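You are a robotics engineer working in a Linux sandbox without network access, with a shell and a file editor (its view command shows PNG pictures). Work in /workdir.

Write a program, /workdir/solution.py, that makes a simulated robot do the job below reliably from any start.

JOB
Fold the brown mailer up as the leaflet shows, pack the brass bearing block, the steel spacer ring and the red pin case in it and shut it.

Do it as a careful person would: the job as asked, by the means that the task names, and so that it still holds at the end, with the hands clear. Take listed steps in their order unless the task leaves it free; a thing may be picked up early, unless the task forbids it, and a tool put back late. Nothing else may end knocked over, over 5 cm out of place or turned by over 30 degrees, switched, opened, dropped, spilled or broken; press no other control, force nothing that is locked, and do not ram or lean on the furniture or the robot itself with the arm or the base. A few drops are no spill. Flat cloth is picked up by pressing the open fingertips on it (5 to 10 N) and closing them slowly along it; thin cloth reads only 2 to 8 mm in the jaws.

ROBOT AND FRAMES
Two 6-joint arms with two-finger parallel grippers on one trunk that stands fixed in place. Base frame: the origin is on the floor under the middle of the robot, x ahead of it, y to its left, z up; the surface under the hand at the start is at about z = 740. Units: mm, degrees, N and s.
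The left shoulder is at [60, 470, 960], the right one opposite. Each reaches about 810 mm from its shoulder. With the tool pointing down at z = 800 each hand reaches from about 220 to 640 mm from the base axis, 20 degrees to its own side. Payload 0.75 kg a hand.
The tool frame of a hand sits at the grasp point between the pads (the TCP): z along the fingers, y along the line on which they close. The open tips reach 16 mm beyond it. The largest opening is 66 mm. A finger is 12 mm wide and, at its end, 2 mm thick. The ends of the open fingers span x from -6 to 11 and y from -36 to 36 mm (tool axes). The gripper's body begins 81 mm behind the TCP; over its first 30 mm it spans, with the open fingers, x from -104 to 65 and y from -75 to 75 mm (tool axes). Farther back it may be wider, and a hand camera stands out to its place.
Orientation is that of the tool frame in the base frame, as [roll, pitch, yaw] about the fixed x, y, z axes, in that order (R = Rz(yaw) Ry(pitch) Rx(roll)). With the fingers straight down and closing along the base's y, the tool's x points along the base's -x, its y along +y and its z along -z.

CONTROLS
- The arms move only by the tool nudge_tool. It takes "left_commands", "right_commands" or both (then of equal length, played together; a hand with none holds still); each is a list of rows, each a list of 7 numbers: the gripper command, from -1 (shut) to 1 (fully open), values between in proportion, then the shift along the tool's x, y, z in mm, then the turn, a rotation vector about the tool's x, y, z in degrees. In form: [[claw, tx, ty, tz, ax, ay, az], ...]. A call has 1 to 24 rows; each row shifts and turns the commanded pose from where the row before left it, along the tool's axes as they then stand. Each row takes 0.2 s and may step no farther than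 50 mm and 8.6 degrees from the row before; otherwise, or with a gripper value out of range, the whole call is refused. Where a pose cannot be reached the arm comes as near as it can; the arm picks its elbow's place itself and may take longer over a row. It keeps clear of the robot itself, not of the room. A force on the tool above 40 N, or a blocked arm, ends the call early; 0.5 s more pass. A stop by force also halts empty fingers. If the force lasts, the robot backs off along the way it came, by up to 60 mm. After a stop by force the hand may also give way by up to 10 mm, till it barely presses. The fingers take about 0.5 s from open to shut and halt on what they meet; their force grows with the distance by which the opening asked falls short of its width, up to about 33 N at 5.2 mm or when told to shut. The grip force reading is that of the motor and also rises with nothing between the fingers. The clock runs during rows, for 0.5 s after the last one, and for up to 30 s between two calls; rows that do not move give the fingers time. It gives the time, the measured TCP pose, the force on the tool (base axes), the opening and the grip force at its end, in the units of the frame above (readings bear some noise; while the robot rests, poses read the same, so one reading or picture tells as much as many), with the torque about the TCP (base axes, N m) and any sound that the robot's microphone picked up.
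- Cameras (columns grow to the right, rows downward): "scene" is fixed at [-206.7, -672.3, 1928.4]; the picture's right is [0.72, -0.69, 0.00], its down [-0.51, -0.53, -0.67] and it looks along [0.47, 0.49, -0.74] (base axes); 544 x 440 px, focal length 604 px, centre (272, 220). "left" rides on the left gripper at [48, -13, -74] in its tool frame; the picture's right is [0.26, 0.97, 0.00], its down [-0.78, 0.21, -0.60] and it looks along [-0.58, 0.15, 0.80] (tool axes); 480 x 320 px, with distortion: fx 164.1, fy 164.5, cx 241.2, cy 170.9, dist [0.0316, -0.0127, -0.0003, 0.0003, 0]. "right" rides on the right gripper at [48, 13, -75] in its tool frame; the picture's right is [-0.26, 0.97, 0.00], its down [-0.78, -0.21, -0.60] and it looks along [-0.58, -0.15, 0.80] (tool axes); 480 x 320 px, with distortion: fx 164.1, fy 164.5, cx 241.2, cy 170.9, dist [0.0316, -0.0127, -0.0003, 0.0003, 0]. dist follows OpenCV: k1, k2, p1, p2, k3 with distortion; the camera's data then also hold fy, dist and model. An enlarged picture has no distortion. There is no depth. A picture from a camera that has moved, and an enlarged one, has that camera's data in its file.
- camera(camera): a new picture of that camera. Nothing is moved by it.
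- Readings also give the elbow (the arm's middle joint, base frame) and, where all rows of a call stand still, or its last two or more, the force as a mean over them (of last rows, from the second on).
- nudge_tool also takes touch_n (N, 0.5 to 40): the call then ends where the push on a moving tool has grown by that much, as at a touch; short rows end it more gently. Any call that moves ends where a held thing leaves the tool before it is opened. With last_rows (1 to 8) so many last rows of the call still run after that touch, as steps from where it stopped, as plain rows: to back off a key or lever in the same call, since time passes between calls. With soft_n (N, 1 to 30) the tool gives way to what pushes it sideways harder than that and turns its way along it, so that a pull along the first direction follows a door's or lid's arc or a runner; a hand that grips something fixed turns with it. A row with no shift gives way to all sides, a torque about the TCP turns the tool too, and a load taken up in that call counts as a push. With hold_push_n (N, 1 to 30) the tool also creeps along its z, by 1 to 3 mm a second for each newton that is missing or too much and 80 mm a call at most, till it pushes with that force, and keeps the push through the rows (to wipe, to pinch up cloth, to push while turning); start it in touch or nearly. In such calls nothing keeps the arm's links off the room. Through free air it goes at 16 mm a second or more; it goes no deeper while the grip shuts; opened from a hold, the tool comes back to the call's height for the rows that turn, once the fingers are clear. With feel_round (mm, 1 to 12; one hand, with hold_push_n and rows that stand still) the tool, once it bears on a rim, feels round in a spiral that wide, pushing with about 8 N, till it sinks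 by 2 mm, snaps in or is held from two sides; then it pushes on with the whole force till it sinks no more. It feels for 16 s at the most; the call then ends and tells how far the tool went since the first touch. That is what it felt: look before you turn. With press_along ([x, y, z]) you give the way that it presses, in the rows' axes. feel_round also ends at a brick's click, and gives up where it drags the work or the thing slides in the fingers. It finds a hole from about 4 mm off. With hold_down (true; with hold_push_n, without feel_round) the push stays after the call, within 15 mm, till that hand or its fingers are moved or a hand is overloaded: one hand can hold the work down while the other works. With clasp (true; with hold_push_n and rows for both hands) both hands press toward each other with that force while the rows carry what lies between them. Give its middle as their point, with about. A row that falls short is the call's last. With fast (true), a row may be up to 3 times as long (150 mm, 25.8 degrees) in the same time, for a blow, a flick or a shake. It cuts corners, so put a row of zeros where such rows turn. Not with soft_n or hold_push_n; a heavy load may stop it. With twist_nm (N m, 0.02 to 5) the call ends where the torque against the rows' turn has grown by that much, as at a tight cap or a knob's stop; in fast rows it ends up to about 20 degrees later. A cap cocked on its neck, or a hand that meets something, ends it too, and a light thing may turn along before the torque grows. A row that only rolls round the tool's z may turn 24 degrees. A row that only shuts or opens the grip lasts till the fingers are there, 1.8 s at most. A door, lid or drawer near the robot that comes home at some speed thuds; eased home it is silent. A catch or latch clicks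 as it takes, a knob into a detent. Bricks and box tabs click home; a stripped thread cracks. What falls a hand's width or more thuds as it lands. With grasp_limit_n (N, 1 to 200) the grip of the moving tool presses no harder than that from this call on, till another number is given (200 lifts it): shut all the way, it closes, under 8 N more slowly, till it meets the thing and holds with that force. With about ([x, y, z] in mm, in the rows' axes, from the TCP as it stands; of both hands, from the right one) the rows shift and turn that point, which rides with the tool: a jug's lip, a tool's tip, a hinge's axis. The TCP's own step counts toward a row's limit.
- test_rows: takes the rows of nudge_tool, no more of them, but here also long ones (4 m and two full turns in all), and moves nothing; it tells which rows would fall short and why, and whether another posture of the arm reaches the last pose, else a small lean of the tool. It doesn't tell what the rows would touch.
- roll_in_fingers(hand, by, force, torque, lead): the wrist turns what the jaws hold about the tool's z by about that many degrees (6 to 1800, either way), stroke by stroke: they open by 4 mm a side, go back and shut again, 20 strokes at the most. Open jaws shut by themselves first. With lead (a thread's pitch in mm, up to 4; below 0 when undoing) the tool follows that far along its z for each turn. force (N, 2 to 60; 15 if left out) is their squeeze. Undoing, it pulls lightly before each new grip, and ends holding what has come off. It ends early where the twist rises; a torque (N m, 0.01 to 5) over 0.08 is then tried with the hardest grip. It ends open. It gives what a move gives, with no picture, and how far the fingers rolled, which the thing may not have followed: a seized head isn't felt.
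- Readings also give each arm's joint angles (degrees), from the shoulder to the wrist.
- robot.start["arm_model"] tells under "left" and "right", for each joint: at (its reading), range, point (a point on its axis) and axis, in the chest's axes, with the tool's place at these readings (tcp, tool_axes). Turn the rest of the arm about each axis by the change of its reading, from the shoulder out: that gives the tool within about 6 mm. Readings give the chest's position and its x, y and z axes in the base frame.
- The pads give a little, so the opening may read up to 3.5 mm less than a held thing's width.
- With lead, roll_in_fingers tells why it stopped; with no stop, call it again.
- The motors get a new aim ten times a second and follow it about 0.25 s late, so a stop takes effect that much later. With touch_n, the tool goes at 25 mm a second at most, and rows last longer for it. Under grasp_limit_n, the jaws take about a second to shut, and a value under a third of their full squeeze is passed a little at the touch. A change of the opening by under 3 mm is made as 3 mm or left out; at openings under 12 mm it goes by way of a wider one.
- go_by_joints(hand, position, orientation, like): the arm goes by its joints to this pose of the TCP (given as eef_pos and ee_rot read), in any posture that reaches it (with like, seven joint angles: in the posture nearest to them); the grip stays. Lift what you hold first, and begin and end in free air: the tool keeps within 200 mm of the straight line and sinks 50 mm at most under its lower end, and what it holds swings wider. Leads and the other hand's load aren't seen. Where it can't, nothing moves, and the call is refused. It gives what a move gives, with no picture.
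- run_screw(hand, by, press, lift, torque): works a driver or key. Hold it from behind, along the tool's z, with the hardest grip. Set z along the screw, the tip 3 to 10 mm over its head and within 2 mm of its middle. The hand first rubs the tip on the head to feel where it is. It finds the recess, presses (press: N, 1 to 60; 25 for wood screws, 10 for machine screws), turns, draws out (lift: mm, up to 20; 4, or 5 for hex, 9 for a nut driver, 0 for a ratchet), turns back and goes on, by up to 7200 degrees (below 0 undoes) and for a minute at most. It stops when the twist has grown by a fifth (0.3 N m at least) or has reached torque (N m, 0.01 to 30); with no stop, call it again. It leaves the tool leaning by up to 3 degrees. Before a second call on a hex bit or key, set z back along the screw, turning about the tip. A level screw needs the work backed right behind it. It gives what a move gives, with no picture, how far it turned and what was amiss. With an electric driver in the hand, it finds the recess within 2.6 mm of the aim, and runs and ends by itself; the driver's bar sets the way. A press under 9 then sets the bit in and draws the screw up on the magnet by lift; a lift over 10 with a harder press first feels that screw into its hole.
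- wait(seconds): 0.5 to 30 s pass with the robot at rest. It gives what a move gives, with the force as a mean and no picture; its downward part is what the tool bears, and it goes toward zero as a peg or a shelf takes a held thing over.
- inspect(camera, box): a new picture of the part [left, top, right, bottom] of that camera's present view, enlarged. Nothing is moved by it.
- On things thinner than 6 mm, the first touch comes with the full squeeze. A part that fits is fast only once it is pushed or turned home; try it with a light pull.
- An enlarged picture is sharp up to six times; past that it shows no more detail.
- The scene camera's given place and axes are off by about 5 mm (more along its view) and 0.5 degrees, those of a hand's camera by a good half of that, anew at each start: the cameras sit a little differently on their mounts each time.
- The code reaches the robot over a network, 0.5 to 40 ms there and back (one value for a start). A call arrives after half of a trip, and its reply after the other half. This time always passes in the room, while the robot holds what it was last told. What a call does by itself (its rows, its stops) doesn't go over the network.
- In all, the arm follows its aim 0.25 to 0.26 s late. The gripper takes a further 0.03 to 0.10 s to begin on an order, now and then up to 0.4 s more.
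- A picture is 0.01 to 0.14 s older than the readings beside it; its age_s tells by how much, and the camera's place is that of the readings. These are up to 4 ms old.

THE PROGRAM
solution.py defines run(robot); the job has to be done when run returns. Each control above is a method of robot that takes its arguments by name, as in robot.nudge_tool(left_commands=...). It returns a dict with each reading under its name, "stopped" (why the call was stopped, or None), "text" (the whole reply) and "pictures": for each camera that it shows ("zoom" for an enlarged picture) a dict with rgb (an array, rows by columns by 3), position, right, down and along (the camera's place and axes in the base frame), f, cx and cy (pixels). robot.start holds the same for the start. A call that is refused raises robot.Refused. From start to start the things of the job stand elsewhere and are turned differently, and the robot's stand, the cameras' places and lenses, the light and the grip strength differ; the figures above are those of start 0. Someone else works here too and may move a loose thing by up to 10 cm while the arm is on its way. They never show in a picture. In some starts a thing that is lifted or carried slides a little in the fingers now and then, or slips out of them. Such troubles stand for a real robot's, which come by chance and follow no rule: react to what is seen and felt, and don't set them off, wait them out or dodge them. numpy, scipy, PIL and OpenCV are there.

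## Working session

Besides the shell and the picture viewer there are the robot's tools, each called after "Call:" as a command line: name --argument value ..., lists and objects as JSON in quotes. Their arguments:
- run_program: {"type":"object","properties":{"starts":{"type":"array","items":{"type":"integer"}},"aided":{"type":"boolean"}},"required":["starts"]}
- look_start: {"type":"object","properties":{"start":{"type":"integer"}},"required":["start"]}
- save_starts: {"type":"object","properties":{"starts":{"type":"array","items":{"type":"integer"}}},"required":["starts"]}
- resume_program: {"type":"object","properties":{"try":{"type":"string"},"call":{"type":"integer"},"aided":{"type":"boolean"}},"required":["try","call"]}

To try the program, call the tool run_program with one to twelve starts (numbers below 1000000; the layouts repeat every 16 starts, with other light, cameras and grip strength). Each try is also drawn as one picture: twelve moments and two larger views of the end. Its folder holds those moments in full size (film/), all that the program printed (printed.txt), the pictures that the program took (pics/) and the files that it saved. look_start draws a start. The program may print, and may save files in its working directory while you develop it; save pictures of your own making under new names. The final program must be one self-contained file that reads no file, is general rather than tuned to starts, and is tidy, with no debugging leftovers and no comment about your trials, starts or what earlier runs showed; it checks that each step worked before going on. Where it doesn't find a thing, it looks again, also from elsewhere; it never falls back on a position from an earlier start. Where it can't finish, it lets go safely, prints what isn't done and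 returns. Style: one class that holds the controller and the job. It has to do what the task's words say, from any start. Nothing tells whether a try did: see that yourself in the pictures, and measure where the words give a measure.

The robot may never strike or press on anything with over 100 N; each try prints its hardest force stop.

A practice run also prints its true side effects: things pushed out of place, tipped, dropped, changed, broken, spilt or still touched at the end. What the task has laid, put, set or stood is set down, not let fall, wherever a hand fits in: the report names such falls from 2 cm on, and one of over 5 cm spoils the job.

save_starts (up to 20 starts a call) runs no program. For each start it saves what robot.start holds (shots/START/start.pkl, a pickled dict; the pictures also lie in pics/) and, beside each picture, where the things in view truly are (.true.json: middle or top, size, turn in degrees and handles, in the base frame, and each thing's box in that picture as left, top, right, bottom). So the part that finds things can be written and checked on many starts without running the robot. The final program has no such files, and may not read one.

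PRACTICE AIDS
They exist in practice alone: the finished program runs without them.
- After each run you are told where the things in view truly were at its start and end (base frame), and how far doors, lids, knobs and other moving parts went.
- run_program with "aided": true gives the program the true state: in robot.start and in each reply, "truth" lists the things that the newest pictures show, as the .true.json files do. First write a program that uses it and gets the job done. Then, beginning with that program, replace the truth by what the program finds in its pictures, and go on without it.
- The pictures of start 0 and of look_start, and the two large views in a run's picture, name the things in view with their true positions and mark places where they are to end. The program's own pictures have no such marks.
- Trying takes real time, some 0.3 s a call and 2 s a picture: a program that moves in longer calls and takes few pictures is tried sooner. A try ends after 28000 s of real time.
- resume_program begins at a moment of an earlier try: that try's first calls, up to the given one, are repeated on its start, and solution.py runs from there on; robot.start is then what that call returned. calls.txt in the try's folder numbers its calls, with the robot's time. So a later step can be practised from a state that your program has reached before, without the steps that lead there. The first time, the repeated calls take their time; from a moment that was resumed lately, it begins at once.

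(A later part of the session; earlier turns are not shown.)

```bash
cd /workdir && ls && wc -l src/*.py
```

```text
an1.py
an10.py
an11.py
an12.py
an2.pkl
an2.py
an3.py
an4.py
an5.py
an6.py
an7.py
an8.py
an9.py
build.py
clr.py
cmd92.py
dev
ed.py
geo.py
ik.py
kin.py
last.sh
pics
rect.py
rs.py
rs2.py
runs
sheet.py
shots
sim.py
sm.sh
solution.py
src
src_ok1
src_ok2
st
start0
t.py
t1.py
t2.py
t_cal.py
  169 src/a_head.py
  192 src/b_arm.py
  292 src/c_see.py
  395 src/d_job.py
  151 src/e_pack.py
  105 src/f_lid.py
   36 src/g_work.py
  109 src/wrap.py
 1449 total
```

```bash
cd /workdir && cat src/a_head.py src/b_arm.py
```

```text
"""Fold a roll-end mailer, pack three parts in it and shut it, with two soft arms."""
import re

import cv2
import numpy as np
from scipy.ndimage import map_coordinates
from scipy.optimize import least_squares
from scipy.spatial.transform import Rotation

TABLE = 740.0
CARD = 2.9
HANDS = ("left", "right")
SIDE = {"left": 1, "right": -1}
OTHER = {"left": "right", "right": "left"}
X, Y, Z = np.eye(3)

RING, BLOCK, CASE = "steel spacer ring", "brass bearing block", "red pin case"
ITEMS = {RING: (50, 50, 16), BLOCK: (70, 34, 16), CASE: (92, 18, 18)}
PLACES = {RING: (-22, 7), CASE: (5, 54), BLOCK: (5, -45)}  # on the mailer's floor
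LEAN = 16  # of the hand, away from the lid, when it packs an item
HOVER = 55  # height from which a hand looks at an item

# Arm. Poses are those of the middle of the shut fingertips, which lies at TIP in the tool frame.
TIP = np.array([2.5, 0.0, 16.0])
JOINTS = [0, 1, 3, 4, 5, 6]
STIFFNESS = np.array([60, 200, 220, 30, 50, 10])  # N m per radian
SAG = np.array([0, 0.16, 0.21, 0.58, 0.41, 0.3]) / 100  # degrees per mm of the hand's lever
ELBOW_SAG = 0.19 / 100
FRICTION = np.array([0.29, 0.37, 0.25, 0.25, 0.2, 0.38])  # degrees
LOAD_FRICTION = np.array([0, 0.37, 0.51, 0.17, 0, 0])  # share of the sag
# Outline (x, |y|) of the open fingertips for the finger far from and near to the hand's camera.
FINGER_ENDS = ([(-9.0, 37.7), (-2.7, 33.3), (7.6, 33.3), (5.7, 41.5)],
               [(-9.0, 35.5), (-2.5, 33.2), (7.8, 33.7), (5.0, 41.5)])


def make_panels():
    """The blank in the mailer's frame (x to the lid, y to the left): parent, hinge point, axis, outline."""
    def strip(x0, x1, y0, y1):
        return [(x0, y0), (x1, y0), (x1, y1), (x0, y1)]

    ear = [(69.5, 105), (69.5, 164), (73, 167.3), (122, 167.3), (135, 142), (137, 105)]
    wing = [(142, 97.3), (144, 112), (152, 127), (168, 144), (196, 161), (240, 161), (262, 97.3)]
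    tuck = [(268.8, 92.5), (318, 92.5), (331, 87), (336, 74)]
    panels = {"floor": (None, None, None, strip(-66.5, 66.5, -108.3, 108.3)),
              "front": ("floor", -66.5 * X, Y, strip(-139.8, -66.5, -105.5, 105.5)),
              "back": ("floor", 66.5 * X, -Y, strip(66.5, 139.8, -105.5, 105.5)),
              "lid": ("back", 139.8 * X, -Y, strip(139.8, 268.8, -97.5, 97.5)),
              "tuck": ("lid", 268.8 * X, -Y, tuck + [(x, -y) for x, y in tuck[::-1]])}
    for hand, s in SIDE.items():
        for name, parent, hinge, outline in (
                ("front ear", "front", 104.8, [(-x, y) for x, y in ear]),
                ("back ear", "back", 104.8, ear),
                ("wing", "lid", 97.3, wing),
                ("outer", "floor", 108.3, strip(-68, 68, 108.3, 181.3)),
                ("top", hand + " outer", 181.3, strip(-64, 64, 181.3, 188.1)),
                ("inner", hand + " top", 188.1, [(-64, 188.1), (64, 188.1), (61, 260), (-61, 260)])):
            panels[f"{hand} {name}"] = (parent, s * hinge * Y, s * X, [(x, s * y) for x, y in outline])
    return panels


PANELS = make_panels()
HINGES = list(PANELS)[1:]


def sin(degrees):
    return np.sin(np.radians(degrees))


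def cos(degrees):
    return np.cos(np.radians(degrees))


def unit(v):
    return np.asarray(v, float) / np.linalg.norm(v, axis=-1, keepdims=True)


def way(azimuth, elevation, side=1):
    """A direction, with the azimuth counted from x toward one side."""
    return np.array([cos(elevation) * cos(azimuth), side * cos(elevation) * sin(azimuth), sin(elevation)])


def frame(rotation=np.eye(3), origin=(0, 0, 0)):
    pose = np.eye(4)
    pose[:3, :3], pose[:3, 3] = rotation, origin
    return pose


def rotation(vector):
    """Matrix of a rotation vector in degrees."""
    return cv2.Rodrigues(np.radians(np.asarray(vector, float)))[0]


def rotation_vector(matrix):
    return Rotation.from_matrix(matrix[:3, :3]).as_rotvec(degrees=True)


def turn(axis, degrees, point=np.zeros(3)):
    """The motion that turns about an axis through a point."""
    matrix = rotation(np.multiply(axis, degrees))
    return frame(matrix, point - matrix @ point)


def nudge(six):
    return frame(rotation(six[3:]), six[:3])


def carry(pose, points):
    return np.asarray(points, float) @ pose[:3, :3].T + pose[:3, 3]


def blend(a, b, share):
    return frame(a[:3, :3] @ rotation(share * rotation_vector(a[:3, :3].T @ b[:3, :3])),
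                 a[:3, 3] + share * (b[:3, 3] - a[:3, 3]))


def folded(panel, *angles):
    """The motion that a panel of the flat blank undergoes when the hinges up to it are bent by these angles."""
    if not angles:
        return np.eye(4)
    parent, point, axis, _ = PANELS[panel]
    return folded(parent, *angles[:-1]) @ turn(axis, angles[-1], point + CARD / 2 * Z)


def along_outline(corners, spacing, closed=True):
    """Points spread along a polygon in the plane z = 0, and its direction at each."""
    corners = np.c_[np.array(corners, float), np.zeros(len(corners))]
    points, ways = [], []
    for a, b in list(zip(corners, np.roll(corners, -1, 0)))[:None if closed else -1]:
        count = max(1, round(np.linalg.norm(b - a) / spacing))
        points += [a + (b - a) * k / count for k in range(count)]
        ways += [unit(b - a)] * count
    return np.array(points), np.array(ways)


class Trouble(Exception):
    """A step did not work."""


class Packer:
    def __init__(self, robot):
        self.robot = robot
        self.now = robot.start
        chest = frame(np.array(self.now["chest axes"]).T, self.now["chest position"])
        self.arm = {}
        for hand in HANDS:
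            model = self.now["arm_model"][hand]
            tool = frame(Rotation.from_matrix(np.array(model["tool_axes"]).T).as_matrix(), model["tcp"])
            self.arm[hand] = {"zero": np.array(model["at"])[JOINTS], "range": np.array(model["range"])[JOINTS],
                              "points": carry(chest, np.array(model["point"])[JOINTS]), "tool": chest @ tool,
                              "axes": unit(np.array(model["axis"])[JOINTS]) @ chest[:3, :3].T}
        self.offset = {hand: np.zeros(6) for hand in HANDS}  # true less read joint angles
        self.tip = {hand: TIP.copy() for hand in HANDS}
        self.mount = {camera: np.zeros(6) for camera in HANDS + ("scene",)}  # errors of the cameras' places
        self.overview = robot.start["pictures"]["scene"]
        self.clicks = 0
        self.adrift = set()  # hands whose commanded pose is in doubt after a stop
        self.load = None  # the item being carried
        self.items = {}  # x, y and yaw of each
        self.cast = dict.fromkeys(self.mount, np.array([4.3, 4.45, 4.6]))  # the table's colour in each camera, as logarithms
        self.grip = {hand: self.now[hand + "_grip_width"] for hand in HANDS}
        self.goal, self.aim, self.sent, self.play, self.trim, self.push, self.strain = ({} for _ in range(7))
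        for hand in HANDS:
            self.accept(hand)
        self.shape = dict.fromkeys(["x", "y", "yaw"] + HINGES, 0.0)
        rims = [along_outline(panel[3], 6) for panel in PANELS.values()]
        self.rim = np.vstack([points for points, _ in rims])
        self.rim_way = np.vstack([ways for _, ways in rims])
        self.rim_panel = np.concatenate([np.full(len(points), k) for k, (points, _) in enumerate(rims)])

    # ------------------------------------------------------------------ arms

    def chain(self, hand, angles):
        """The tool's frame and the joints' axes and points at these joint angles."""
        arm, pose, axes, points = self.arm[hand], np.eye(4), [], []
        for axis, point, angle in zip(arm["axes"], arm["points"], angles - arm["zero"]):
            axes.append(pose[:3, :3] @ axis)
            points.append(carry(pose, point))
            pose = pose @ turn(axis, angle, point)
        return pose @ arm["tool"], np.array(axes), np.array(points)

    def solve(self, hand, pose, angles):
        """True joint angles near the given ones that put the fingertips at a pose, and the miss in mm."""
        for _ in range(40):
            tool, axes, points = self.chain(hand, angles)
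            tip = carry(tool, self.tip[hand])
            miss = np.r_[pose[:3, 3] - tip, 3 * rotation_vector(pose[:3, :3] @ tool[:3, :3].T)]
            if np.linalg.norm(miss) < 0.05:
                break
            slopes = np.r_[np.radians(np.cross(axes, tip - points)).T, 3 * axes.T]
            step = np.linalg.solve(slopes.T @ slopes + 0.01 * np.eye(6), slopes.T @ miss)
            angles = np.clip(angles + step * min(1, 15 / np.abs(step).max()), *self.arm[hand]["range"].T)
        return angles, np.linalg.norm(miss)

    def read_angles(self, hand):
        return np.array(self.now[hand + "_joint angles"])[JOINTS]

    def where(self, hand):
        """The fingertips' measured pose."""
        return self.chain(hand, self.read_angles(hand) + self.offset[hand])[0] @ frame(origin=self.tip[hand])

    def accept(self, hand):
        """Take the pose where the hand has come to rest as its command."""
        self.goal[hand] = self.read_angles(hand) + self.offset[hand]
        self.aim[hand] = self.where(hand)
        self.sent[hand] = self.chain(hand, self.read_angles(hand))[0]
        self.play[hand], self.trim[hand], self.strain[hand] = np.zeros((3, 6))
        self.push[hand] = np.zeros(3)

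    def command(self, hand, angles, push=np.zeros(3)):
        """Joint angles to ask for, so that the soft arm reaches these and exerts a force there."""
        tool, axes, points = self.chain(hand, angles)
        strain = np.degrees(np.cross(axes, carry(tool, self.tip[hand]) - points) @ push / 1000 / STIFFNESS)
        step = angles + strain - self.goal[hand] - self.strain[hand]
        self.goal[hand], self.strain[hand], self.push[hand] = angles, strain, push
        self.play[hand] = np.clip(self.play[hand] + step / 0.25, -1, 1)
        self.trim[hand] *= np.exp(-np.abs(step) / 12)
        sag = SAG * (axes * np.cross(Z, carry(tool, -110 * Z) - points)).sum(1)
        sag[1] += ELBOW_SAG * axes[1] @ np.cross(Z, points[2] - points[1])
        drag = (FRICTION + LOAD_FRICTION * np.abs(sag)) * self.play[hand]
        return angles + strain - self.offset[hand] - sag + drag + self.trim[hand]

    def call(self, control, **arguments):
        reply = getattr(self.robot, control)(**arguments)
        if "left_eef_pos" in reply:
            self.now = reply
        self.clicks += str(reply.get("heard")).count("click")
        return reply

    def posture(self, hand, pose):
        """The joint angles with the least twisted wrist that give a pose."""
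        heading = np.degrees(np.arctan2(abs(pose[1, 3] - self.arm[hand]["points"][0, 1]), pose[0, 3]))
        found = [self.solve(hand, pose, np.array([heading, 20, 100, twist, 55, roll]))
                 for twist in (0, 70) for roll in (-110, 0, 110)]
        found = [angles for angles, miss in found if miss < 1]
        if not found:
            raise Trouble(f"the {hand} arm does not reach {pose[:3, 3].round()}")
        return min(found, key=lambda q: abs(q[3]) + 0.3 * abs(q[5]) + 500 * (q[4] < 0))

    def travel(self, poses, grips=None, **options):
        """Go straight through free air, turning the hands the way round that their joints allow."""
        paths = {}
        for hand, pose in poses.items():
            start, end = self.goal[hand], self.posture(hand, pose)
            paths[hand] = [frame(self.chain(hand, start + share * (end - start))[0][:3, :3], blend(self.aim[hand], pose, share)[:3, 3])
                           for share in (1 / 3, 2 / 3)] + [pose]
        self.move(paths, grips, mm=42, degrees=7.8, **options)

    def swing(self, hand, pose):
        """Go through free air by the joints."""
        angles = self.posture(hand, pose)
        asked = self.command(hand, angles)
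        self.aim[hand], self.sent[hand] = pose, self.chain(hand, asked)[0]
        self.adrift.discard(hand)
        reply = self.call("go_by_joints", hand=hand, position=self.sent[hand][:3, 3].tolist(),
                          orientation=Rotation.from_matrix(self.sent[hand][:3, :3]).as_euler("xyz", True).tolist(),
                          like=np.insert(asked, 2, 0).tolist())
        if reply["stopped"]:
            self.accept(hand)
            self.adrift.add(hand)
            raise Trouble(f"the {hand} arm was stopped: {reply['stopped']}")

    def move(self, paths, grips=None, pushes=None, mm=32, degrees=6.5, rest=0, **options):
        """Lead the fingertips straight through poses, given by hand, at so many mm and degrees a row.

        grips gives the opening in mm (one, or one for each pose), pushes the force at each pose
        (mailer's axes, else none), and rest a number of still rows at the end.
        """
        grips = grips or {}
        self.grip.update({hand: grip for hand, grip in grips.items() if np.isscalar(grip)})
        paths = {hand: np.reshape(path, (-1, 4, 4)) for hand, path in ({hand: self.aim[hand] for hand in grips} | paths).items()}
        legs = max(map(len, paths.values()))
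        loads = {hand: np.c_[np.broadcast_to((pushes or {}).get(hand, 0), (legs, 3)) @ self.box[:3, :3].T,
                             np.broadcast_to(grips.get(hand, self.grip[hand]), legs)] for hand in paths}
        steps = [{hand: (self.aim[hand], np.r_[self.push[hand], self.grip[hand]]) for hand in paths}]
        for leg in range(legs):
            ends = {hand: (*steps[-1][hand], path[min(leg, len(path) - 1)], loads[hand][leg]) for hand, path in paths.items()}
            count = 1 + int(max(max(np.linalg.norm((b - a)[:3, 3]) / mm, np.linalg.norm((g - f)[:3]) / 4,
                                    np.linalg.norm(rotation_vector(a[:3, :3].T @ b[:3, :3])) / degrees)
                                for a, f, b, g in ends.values()) - 1e-6)
            steps += [{hand: (blend(a, b, share), f + share * (g - f)) for hand, (a, f, b, g) in ends.items()}
                      for share in np.linspace(0, 1, count + 1)[1:]]
        steps, stumbles = steps[1:] + steps[-1:] * rest, 0
        while steps:
            rows, owners = {hand: [] for hand in paths}, []
            for k, step in enumerate(steps):
                if len(owners) > 21:
                    break
                for hand, part in self.rows_for(step).items():
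                    rows[hand] += part
                owners += [k] * len(part)
            for first in range(0, len(owners), 24):
                reply = self.call("nudge_tool", **{h + "_commands": rows[h][first:first + 24] for h in rows}, **options)
                stop = reply["stopped"] or next((reply[key] for key in reply if "out of reach" in key), None)
                if stop:
                    break
            if stop:
                for hand in rows:
                    self.accept(hand)
                self.adrift.update(rows)
                row, stumbles = re.search(r"row (\d+)", stop), stumbles + 1
                if stumbles > 2 or self.load or not row or not re.search("held thing|take that pose", stop):
                    raise Trouble(f"a move was stopped: {stop}")
            steps = steps[owners[first + int(row[1]) - 1] if stop else owners[-1] + 1:]

    def rows_for(self, step):
        """The rows that bring each hand to a pose, with a force and an opening."""
        targets, rows = {}, {hand: [] for hand in step}
        for hand, (self.aim[hand], (*push, self.grip[hand])) in step.items():
            angles, miss = self.solve(hand, self.aim[hand], self.goal[hand])
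            self.note_miss(hand, miss)
            targets[hand] = self.chain(hand, self.command(hand, angles, np.array(push)))[0]
        shifts = [np.linalg.inv(self.sent[hand]) @ targets[hand] for hand in step]
        parts = 1 + int(max(max(np.linalg.norm(s[:3, 3]) / 49, np.linalg.norm(rotation_vector(s)) / 8.5) for s in shifts))
        for hand, target in targets.items():
            for part in range(parts, 0, -1):
                pose = blend(self.sent[hand], target, 1 / part)
                shift = np.linalg.inv(self.sent[hand]) @ pose
                self.sent[hand] = pose
                claw = float(np.clip(self.grip[hand] / 33 - 1, -1, 1))
                rows[hand].append([claw, *shift[:3, 3].tolist(), *rotation_vector(shift).tolist()])
        return rows

    def note_miss(self, hand, miss):
        pass

    def settle(self, *hands, within=1.0):
        """In free air, work off what the hands still lag behind their aims."""
        for _ in range(3):
            late = [h for h in hands if np.linalg.norm((self.where(h) - self.aim[h])[:3, 3]) > within]
            if not late:
                return
            for hand in late:
                lag = self.goal[hand] - self.offset[hand] - self.read_angles(hand)
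                lag[np.abs(lag) < 0.07] = 0
                self.trim[hand] += np.where(lag * self.play[hand] > 0, np.clip(lag, -1.5, 1.5), 0.4 * lag)
                self.play[hand] = np.where(lag != 0, np.sign(lag), self.play[hand])
            self.move({hand: self.aim[hand] for hand in late})

    def shifted(self, hand, way):
        """The hand's aim, shifted along the mailer's axes."""
        return frame(origin=self.box[:3, :3] @ np.asarray(way, float)) @ self.aim[hand]

    def pose(self, hand, point, azimuth, elevation, roll, within=None):
        """A fingertip pose in the mailer's frame (or within another), with y counted toward the hand's own side.

        Azimuth and elevation point from the fingertips to the wrist. At roll 0 the hand's camera is
        underneath, at 90 it is on the side toward which the azimuth grows.
        """
        s = SIDE[hand]
        z = -way(azimuth, elevation, s)
        x = cos(roll) * way(azimuth, elevation - 90, s) + sin(roll) * way(azimuth + 90, 0, s)
        return (self.box if within is None else within) @ frame(np.c_[x, np.cross(z, x), z], np.multiply(point, (1, s, 1)))

    @property
    def box(self):
        return self.base_of(self.shape)

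    @staticmethod
    def base_of(shape):
        return frame(rotation(shape["yaw"] * Z), (shape["x"], shape["y"], TABLE))
```

```bash
cd /workdir && cat src/d_job.py
```

```text
    # ------------------------------------------------------- basic handlings

    def standby(self, hand):
        """The pose, beside and above the mailer, from which a hand's camera looks at it."""
        centre = frame(origin=(np.clip(self.shape["x"], 310, 430), self.shape["y"], TABLE))
        return self.pose(hand, (20, 280, 200), 90, 60, 0, centre)

    def reach(self, poses, grip):
        """Go to poses by way of the standby places, where the hands have room to turn."""
        places = {hand: self.standby(hand)[:3, 3] for hand in poses}
        self.move({hand: frame(self.aim[hand][:3, :3], place) for hand, place in places.items()}, mm=42)
        for hand in self.adrift & set(poses):
            self.swing(hand, self.standby(hand))
        self.travel({hand: frame(poses[hand][:3, :3], place) for hand, place in places.items()}, dict.fromkeys(poses, grip))
        self.move(poses, mm=42)

    def retire(self, *hands):
        self.reach({hand: self.standby(hand) for hand in hands}, 66)

    def look(self, **spreads):
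        """Stand back and measure the mailer's place and the named hinges."""
        self.retire(*HANDS)
        return self.glance(*HANDS, **spreads)

    def glance(self, *hands, **spreads):
        """Measure the mailer from where the hands are."""
        return self.fit_mailer([self.view("scene", carry(self.box, (60, 0, 30)))] + [self.view(hand) for hand in hands], **spreads)

    def overlook(self):
        """Take both hands up to the table's sides; gives pictures of the whole table."""
        for hand in HANDS:
            self.swing(hand, self.pose(hand, (320, 480, 1020), 90, 90, 90, np.eye(4)))
        return self.table_views()

    def table_views(self):
        return [self.view("scene", (480, 300 * s, TABLE)) for s in (1, -1)] + [self.view(hand) for hand in HANDS]

    def survey(self):
        """Find the flat blank, use it to gauge the arms and the cameras, and find the items."""
        table = self.overlook()
        found = self.search_blank(self.view("scene"))
        if not found:
            raise Trouble("the blank is not to be seen")
        self.shape.update(found)
        views = [self.view("scene", carry(self.box, (80, 0, 0)), 310)]
        self.fit_mailer(views)
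        centre = frame(origin=(max(self.shape["x"], 290), self.shape["y"], TABLE))
        for stance in (((70, 210, 170), 90, 81, 90), ((160, 150, 120), 60, 39, 110), ((30, 210, 110), 90, 39, 90),
                       ((90, 170, 130), 90, 57, 0), ((70, 150, 140), 153, 64, -106)):
            self.move({hand: self.pose(hand, *stance, centre) for hand in HANDS}, rest=1)
            views += [self.view(hand) for hand in HANDS]
        self.calibrate(views)
        for name in ITEMS:
            if not self.spot(name, *table):
                self.find(name)

    def require(self, hinge, low, high=180):
        if not low <= self.shape[hinge] <= high:
            raise Trouble(f"the {hinge} panel stands at {self.shape[hinge]:.0f} degrees")

    def resting(self, hand, pose, height):
        """A pose shifted up or down till the fingertips' lowest corner is at a height over the table."""
        half = self.grip[hand] / 2 + 1.5
        lowest = carry(pose, [(x, y, 0) for x in (-5, 5) for y in (-half, half)])[:, 2].min()
        return frame(origin=(TABLE + height - lowest) * Z) @ pose

    def lower_tip(self, hand, *stance):
        """The pose with the lower of the open fingers' tips at a point."""
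        pose = self.pose(hand, *stance)
        return pose @ frame(origin=34 * np.sign(pose[2, 1]) * Y)

    def hold(self, hand, x, y, elevation, roll, press=12, above=70):
        """Press the mailer down with the shut fingertips, from the hand's own side."""
        self.grip[hand] = 0
        pose = self.pose(hand, (x, y, 0), 90, elevation, roll)
        self.reach({hand: self.resting(hand, pose, CARD + above)}, 0)
        self.move({hand: self.resting(hand, pose, CARD + 8)})
        self.move({hand: self.resting(hand, pose, CARD - 0.5)}, mm=5)
        for _ in range(4):
            spot = frame(origin=(self.where(hand) - self.aim[hand])[2, 3] * Z) @ self.aim[hand]
            self.move({hand: spot}, pushes={hand: -press * Z})
            if (spot - self.where(hand))[2, 3] < 0.15 * press:
                break

    def pry(self, hand, hinge, azimuth, radius, angle, force, roll, above=60):
        """Break the crease of a flap that lies flat: press a pad on its edge and lift it by friction."""
        def at(reach, angle, height=0):
            return self.lower_tip(hand, hinge + reach * way(azimuth, angle) + height * Z, azimuth, 78, roll)

        def inward(angle):
            return -way(azimuth, angle, SIDE[hand])

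        def press(path, forces, mm):
            against = [bearing - 0.7 * np.multiply(force, (1, 1, 0)) for force in forces]
            self.move({hand: path, holder: self.aim[holder]}, pushes={hand: forces, holder: against}, mm=mm)

        holder = OTHER[hand]
        bearing = self.push[holder][2] * Z
        self.reach({hand: at(radius + 16, 0, above)}, 66)
        self.move({hand: at(radius + 13, 0, 7)})
        self.settle(hand, within=2)
        press([at(radius + 13, 0, -1), at(radius - 2, 0, -1), at(radius - 2, 0)],
              [-3 * Z, -2 * Z + 4 * inward(0), -Z + force * inward(0)], 3.5)
        self.show('edge', *HANDS)
        angles = np.linspace(0, angle, 6)[1:]
        press([at(radius - 2, a) for a in angles], [1.5 * Z + force * inward(a) for a in angles], 4)
        self.show('pried', *HANDS)
        press([at(radius, angle), at(radius + 20, angle - 4)], np.zeros((2, 3)), 32)

    def let_go(self, *hands, height=60):
        self.move({hand: [self.aim[hand], self.shifted(hand, height * Z)] for hand in hands})

    def withdraw(self, hand, distance):
        """Ease off, and draw a hand back along its fingers."""
        self.move({hand: [self.aim[hand], self.shifted(hand, 6 * Z), self.shifted(hand, 6 * Z) @ frame(origin=-distance * Z)]})

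    def in_notch(self, hand, along, across, height):
        """The pose of shut fingertips between back ear and wing: upright, but for a lean that the arm's reach needs."""
        pose = self.pose(hand, (along, across, 0), 90, 90, 90)
        inward = (self.arm[hand]["points"][0] - pose[:3, 3]) * (1, 1, 0)
        lean = np.clip((np.linalg.norm(inward) - 535) / 3.3, 0, 50)
        return self.resting(hand, turn(np.cross(Z, unit(inward)), lean, pose[:3, 3]) @ pose, height)

    def slide(self, x, y, yaw):
        """Slide the flat blank to a place, caged by fingertips that wipe over the table."""
        def poses(along, across, heights):
            return {hand: self.in_notch(hand, along, across, height) for hand, height in zip(HANDS, np.broadcast_to(heights, 2))}

        self.grip = dict.fromkeys(HANDS, 0)
        self.travel(poses(148.5, 139, 60))
        self.move(poses(148.5, 139, 9))
        self.settle(*HANDS, within=1.5)
        self.move(poses(147, 133, -2.5), mm=4)
        table = np.array([(self.where(hand) - self.aim[hand])[2, 3] for hand in HANDS]) - 2.5
        self.move(poses(147, 133, table))
        self.adrift.update(HANDS)
        self.move(poses(143, 118, table), mm=4, hold_push_n=1.5)
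        start = np.array([self.shape[name] for name in ("x", "y", "yaw")])
        shift = (x, y, yaw) - start
        shift += np.clip(shift, (0, -9, -1.5), (0, 9, 1.5))  # for the play in the notches
        for share in (1 / 3, 2 / 3, 1):
            self.shape.update(zip(("x", "y", "yaw"), (start + share * shift).tolist()))
            self.move(poses(143, 118, table), mm=6, degrees=2, hold_push_n=1.5)
        self.show('slid', *HANDS)
        self.move({hand: [poses(145, 127, 6)[hand], poses(146, 132, 70)[hand]] for hand in HANDS})

    # ------------------------------------------------------------------- job

    def raise_back(self):
        """Lift the back wall by the left wing, take hold of the lid and bend the wall right over, so that it stays up."""
        def arc(angle):
            return self.box @ folded("back", angle)

        def under(y, z, elevation, angle=0):
            return arc(angle) @ np.linalg.inv(self.box) @ self.lower_tip("left", (218, y, z), 90, elevation, -90)

        def pinch(angle, y=80):
            return self.pose("left", (214, y, CARD / 2), 80, 0, -90, arc(angle))

        if self.shape["left wing"] < 7:
            self.hold("right", 215, 5, 60, 90)
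            self.glance("left")
            self.pry("left", np.array([218, 97.3, 0]), 90, 63.7, 33, 7.5, 90)
            self.let_go(*HANDS, height=40)
        self.hold("right", -12, 94, 44, 90, above=30)
        self.travel({"left": under(185, 90, 50)})
        self.move({"left": under(185, 40, 38)})
        self.glance("left", **{"left wing": 8})
        self.require("left wing", 5)
        self.move({"left": [under(172, 6, 38), under(155, 4.5, 38), under(124, 4.5, 38)]}, mm=8)
        self.move({"left": [under(120, -1, 34, 8), under(105, -1, 25, 16), under(90, -1, 15, 28)]}, mm=12)
        self.show('28', *HANDS)
        self.move({"left": [under(80, -1, 8, 40)] + [pinch(angle) for angle in (65, 85, 103)]})
        self.move({}, {"left": 0}, rest=5, grasp_limit_n=15)
        self.show('pinch', *HANDS)
        self.move({"left": [pinch(90), pinch(76)]})
        self.withdraw("right", 130)
        self.shape.update(x=470, y=15, yaw=6)
        self.move({"left": pinch(76)}, mm=16)
        self.shape.update(x=470)
        self.move({"left": [pinch(angle) for angle in (85, 100, 115, 130, 147)]})
        self.show('147', 'left')
        self.call("wait", seconds=7)
        self.move({"left": [pinch(angle) for angle in (130, 115, 100, 82)]})
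        self.move({}, {"left": 50}, rest=2, grasp_limit_n=200)
        self.move({"left": pinch(82, 200)})
        self.shape.update(back=80, x=460, y=5, yaw=0)
        self.look(back=8, lid=5)
        self.require("back", 66)

    def raise_front(self):
        """Lift the front wall by its edge and bend it right over the floor, so that it stays nearly upright."""
        def at(x, z, elevation):
            return self.lower_tip("left", (x, 30, z), 180, elevation, -90)

        def on_arc(angle, radius, elevation):
            x, _, z = carry(folded("front", angle), (-66.5 - radius, 0, -2))
            return at(x, z, elevation)

        self.hold("right", -8, 38, 65, 0, press=16, above=90)
        self.glance("left")
        self.pry("left", np.array([-66.5, 15, 0]), 180, 73.3, 36, 10, -90, above=110)
        self.move({"left": at(-148, 30, 53)})
        self.let_go("right", height=40)
        self.hold("right", 28, 94, 44, 90, above=40)
        self.glance("left", front=8)
        self.require("front", 4.5)
        self.move({"left": [at(-146, 4.5, 52), at(-122, 4.5, 48)]}, mm=8)
        self.show('scoop', *HANDS)
        sweep = ((25, 54, 47), (50, 54, 50), (80, 54, 55), (110, 54, 58), (130, 54, 62), (150, 54, 62))
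        self.move({"left": [on_arc(*step) for step in sweep]}, mm=9, pushes={"left": [1.5 * way(0, 90 - step[0]) for step in sweep]})
        self.show('148', *HANDS)
        self.call("wait", seconds=14)
        self.move({"left": [on_arc(120, 54, 60), on_arc(90, 54, 55), on_arc(62, 58, 55), on_arc(55, 130, 70)]}, mm=16)
        self.withdraw("right", 130)
        self.shape["front"] = 80
        self.look(front=8, back=4)
        self.require("front", 66)

    def on_front(self, hand, angle, radius=54):
        """The pose in which a hand pinches the front wall from above, with the wall at an angle."""
        return self.pose(hand, (-66.5 - radius, 52, CARD / 2), 152, 0, 90, self.box @ folded("front", angle))

    def clamp_front(self, hand, angle=85, **place):
        """Pinch the front wall, draw the mailer to a place, and bear down on it to steady it for the other hand."""
        self.reach({hand: self.on_front(hand, self.shape["front"], 150)}, 40)
        self.move({hand: self.on_front(hand, self.shape["front"])}, mm=20)
        self.move({}, {hand: 0}, rest=4, grasp_limit_n=20)
        self.shape.update(place)
        self.move({hand: self.on_front(hand, angle)}, mm=12, degrees=3)
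        self.move({hand: self.aim[hand]}, pushes={hand: -9 * Z})
        self.shape["front"] = angle
        self.show('clamp', hand)

    def on_lid(self, hand, angle, y=80):
        """The pose in which a hand pinches the lid across its wing, with the back wall at an angle."""
        return self.pose(hand, (214, y, CARD / 2), 80, 0, -90, self.box @ folded("back", angle))

    def clamp_lid(self, hand):
        """Pinch the lid and bear down on it, to steady the mailer and its back wall."""
        self.reach({hand: self.on_lid(hand, self.shape["back"], 200)}, 50)
        self.move({hand: self.on_lid(hand, self.shape["back"])}, mm=24)
        self.move({}, {hand: 0}, rest=5, grasp_limit_n=15)
        angles = np.linspace(self.shape["back"], 91, 4)
        self.move({hand: [self.on_lid(hand, angle) for angle in angles]}, pushes={hand: [-6 * way(0, angle) for angle in angles]}, mm=10)
        self.show('lid', hand)

    def release(self, hand, opening, *path):
        """Open a hand before it eases off, and take it away."""
        bearing = self.push[hand] @ self.box[:3, :3]
        self.move({hand: [self.aim[hand]] * 3 + list(path)}, {hand: opening}, pushes={hand: [bearing] * 2 + [0 * Z] * (1 + len(path))})

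    def unclamp_lid(self, hand):
        self.release(hand, 50, self.on_lid(hand, 87, 200))

    def unclamp(self, hand):
        self.release(hand, 32, self.shifted(hand, (-12, 0, 90)))

    def fold_ear(self, hand, end):
        """Bend an ear right round into the box and keep it there, so that it stays nearly square."""
        e = {"front": -1, "back": 1}[end]

        def on_arc(angle, radius=44, rise=0):
            point = carry(folded(f"left {end} ear", self.shape[end] + 3, angle), (79 * e, 104.8 + radius, -5)) + rise * Z
            share = np.clip(angle / 143, 0, 1)
            return self.pose(hand, point, 90 - e * (18 - 30 * share), 44, 35 * share - 132)

        self.reach({hand: on_arc(-10, 120, 60)}, 0)
        self.move({hand: [on_arc(-15, 85), on_arc(-22, 48)]})
        self.move({hand: [on_arc(angle) for angle in (10, 40, 70, 100, 125, 141 - 5 * e)]}, mm=12)
        self.show(end + ' ear', hand)
        self.call("wait", seconds=6)
        self.move({hand: [on_arc(120), on_arc(85), on_arc(55, 60), on_arc(25, 110, 50)]})
        self.shape[f"{hand} {end} ear"] = 78

    def fold_ears(self, hand):
        ears = {f"{hand} {end} ear": 10 for end in ("front", "back")}
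        self.clamp_front(OTHER[hand], x=450, y=0, yaw=0)
        self.glance(hand, front=4)
        for end in ("front", "back"):
            if self.shape[f"{hand} {end} ear"] < 65:
                self.fold_ear(hand, end)
        self.unclamp(OTHER[hand])
        self.look(front=5, back=5, **ears)
        for ear in ears:
            self.require(ear, 65)

    def side_pose(self, hand, y, z, elevation, finger, x=-10):
        """A pose for work on a side wall, leaning away from the lid, with the outer (1) or inner (-1) fingertip at a point."""
        lean = turn(Y, -20 * min(1, elevation / 90), np.array([x, 0, z]))
        pose = self.pose(hand, (x, y, z), 90, elevation, 90, self.box @ lean)
        return pose @ frame(origin=finger * np.sign(pose[:3, 1] @ self.box[:3, :3] @ way(270, 90 - elevation, SIDE[hand])) * Y)

    def raise_side(self, hand):
        """Lift a side flap by its end and stand it up against the ears."""
        def on_arc(angle, radius):
            return self.side_pose(hand, *carry(folded("left outer", angle), (0, 108.3 + radius, -1))[1:], 38, 34)

        self.pry(hand, np.array([-20, 108.3, 0]), 90, 151, 36, 5, 90)
        self.move({hand: [self.side_pose(hand, 290, 70, 55, 34), self.side_pose(hand, 285, 30, 38, 34)]})
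        self.glance(hand, **{hand + " outer": 8, hand + " top": 4})
        self.move({hand: [self.side_pose(hand, y, z, 38, 34) for y, z in ((272, 6), (255, 4.5), (226, 4.5))]}, mm=10)
        self.show('scoop', hand)
        self.move({hand: [on_arc(angle, 118) for angle in (20, 40, 60, 80, 100)]}, mm=16)
        self.show('up', hand)
        self.call("wait", seconds=3)
        self.move({hand: [on_arc(75, 118), on_arc(50, 120), on_arc(30, 130), on_arc(25, 195)]})
        self.shape[hand + " outer"] = 48
        self.glance(hand, **{hand + " outer": 10, hand + " top": 8})
        self.require(hand + " outer", 30)

    def bend_side(self, hand):
        """Push the side flap up again and bend its inner wall level across the ears."""
        def on_inner(outer, fold, radius, elevation, off=2):
            point = carry(folded("left inner", outer, min(fold, 90), max(fold - 90, 0)), (0, 188.1 + radius, -off))
            return self.side_pose(hand, *point[1:], elevation, -34)

        outer, fold = self.shape[hand + " outer"], self.shape[hand + " top"] + self.shape[hand + " inner"]
        self.move({hand: [on_inner(outer, fold, 110, 50, 25), on_inner(outer, fold, 35, 50, 22)]}, {hand: 66})
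        self.move({hand: [on_inner((outer + 92) / 2, fold, 30, 52), on_inner(92, fold + 10, 26, 60),
                          on_inner(92, 50, 23, 72), on_inner(92, 80, 22, 84)]}, mm=14)
        self.shape.update({hand + " outer": 90, hand + " top": 42, hand + " inner": 38, hand + " front ear": 90, hand + " back ear": 90})
        self.peek('scene'); self.show('flat', hand)

    def close_side(self, hand):
        """Roll the inner wall down with one finger while the other backs the outer wall, and work its tabs into their slots.

        With the double wall squeezed, tilting the hand inward draws the inner wall down.
        """
        roll = ((83, 70, 84, 50), (84, 60, 84, 42), (85, 48, 86, 35), (87, 36, 93, 31), (93, 27, 101, 27))
        clicks = self.clicks
        self.move({hand: [self.side_pose(hand, y, z, elevation, -opening / 2) for y, z, elevation, opening in roll]},
                  {hand: [step[3] for step in roll]}, mm=5, grasp_limit_n=200)
        self.peek('scene'); self.show('rolled', hand)
        self.move({hand: self.side_pose(hand, 108, 27, 102, 0)}, {hand: 0}, mm=2, rest=4)
        self.peek('scene'); self.show('squeezed', hand)
        for _ in range(4):
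            if self.clicks > clicks:
                break
            self.move({hand: self.side_pose(hand, 104, 27, 86, 0)}, degrees=3)
            self.peek('scene'); self.show('back', hand)
            self.move({hand: [self.side_pose(hand, 107, 27, 99, 0), self.side_pose(hand, 113, 27, 108, 0)]},
                      pushes={hand: -5 * Z}, degrees=2)
            self.peek('scene'); self.show('sheared', hand)
        if self.clicks == clicks:
            raise Trouble(f"the {hand} tabs did not click home")
        self.move({}, {hand: 45}, rest=1)
        self.move({hand: [self.side_pose(hand, 105, 40, 92, 0), self.side_pose(hand, 105, 110, 88, 0)]})
        self.shape.update({f"{hand} {name}": 90 for name in ("outer", "top", "inner", "front ear", "back ear")}, front=88, back=90)

    def clamp_side(self, hand):
        """Pinch a finished side wall and bear down on it."""
        self.reach({hand: self.side_pose(hand, 105, 110, 88, 0)}, 45)
        self.move({hand: self.side_pose(hand, 105, 40, 90, 0)})
        self.move({}, {hand: 0}, rest=3, grasp_limit_n=200)
        self.move({hand: self.where(hand)}, pushes={hand: -10 * Z})

    def fold_side(self, hand):
        """Make a double side wall, with the other hand steadying the mailer."""
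        other = OTHER[hand]
        first = self.shape[other + " outer"] < 80
        if first:
            self.clamp_front(other, 92, x=450, y=0, yaw=0)
        else:
            self.clamp_side(other)
        self.glance(hand)
        if self.shape[hand + " outer"] < 30:
            self.raise_side(hand)
        self.bend_side(hand)
        if first:
            self.unclamp(other)
            self.retire(other)
            self.glance(other, back=5, front=4)
            self.clamp_lid(other)
        self.close_side(hand)
        self.retire(hand)
        if first:
            self.unclamp_lid(other)
        else:
            self.move({other: self.aim[other]})
            self.release(other, 40, self.shifted(other, 80 * Z))
        self.look(front=4, back=4, **{hand + " outer": 4})
        self.require(hand + " outer", 82)

    def seat_sides(self):
        """Press both side walls down, so that their tabs go all the way in."""
        def poses(y, z):
            return {hand: self.pose(hand, (-10, y, z), 90, 35, 90) for hand in HANDS}

        self.reach(poses(100, 105), 0)
        self.move(poses(100, 79), mm=8)
        self.move(poses(100, 76), pushes=dict.fromkeys(HANDS, -12 * Z), rest=2)
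        self.peek('scene'); self.show('seat', *HANDS)
        self.move({hand: [poses(100, 78)[hand], poses(110, 115)[hand]] for hand in HANDS})
        self.look(front=3, back=3, lid=4)
```

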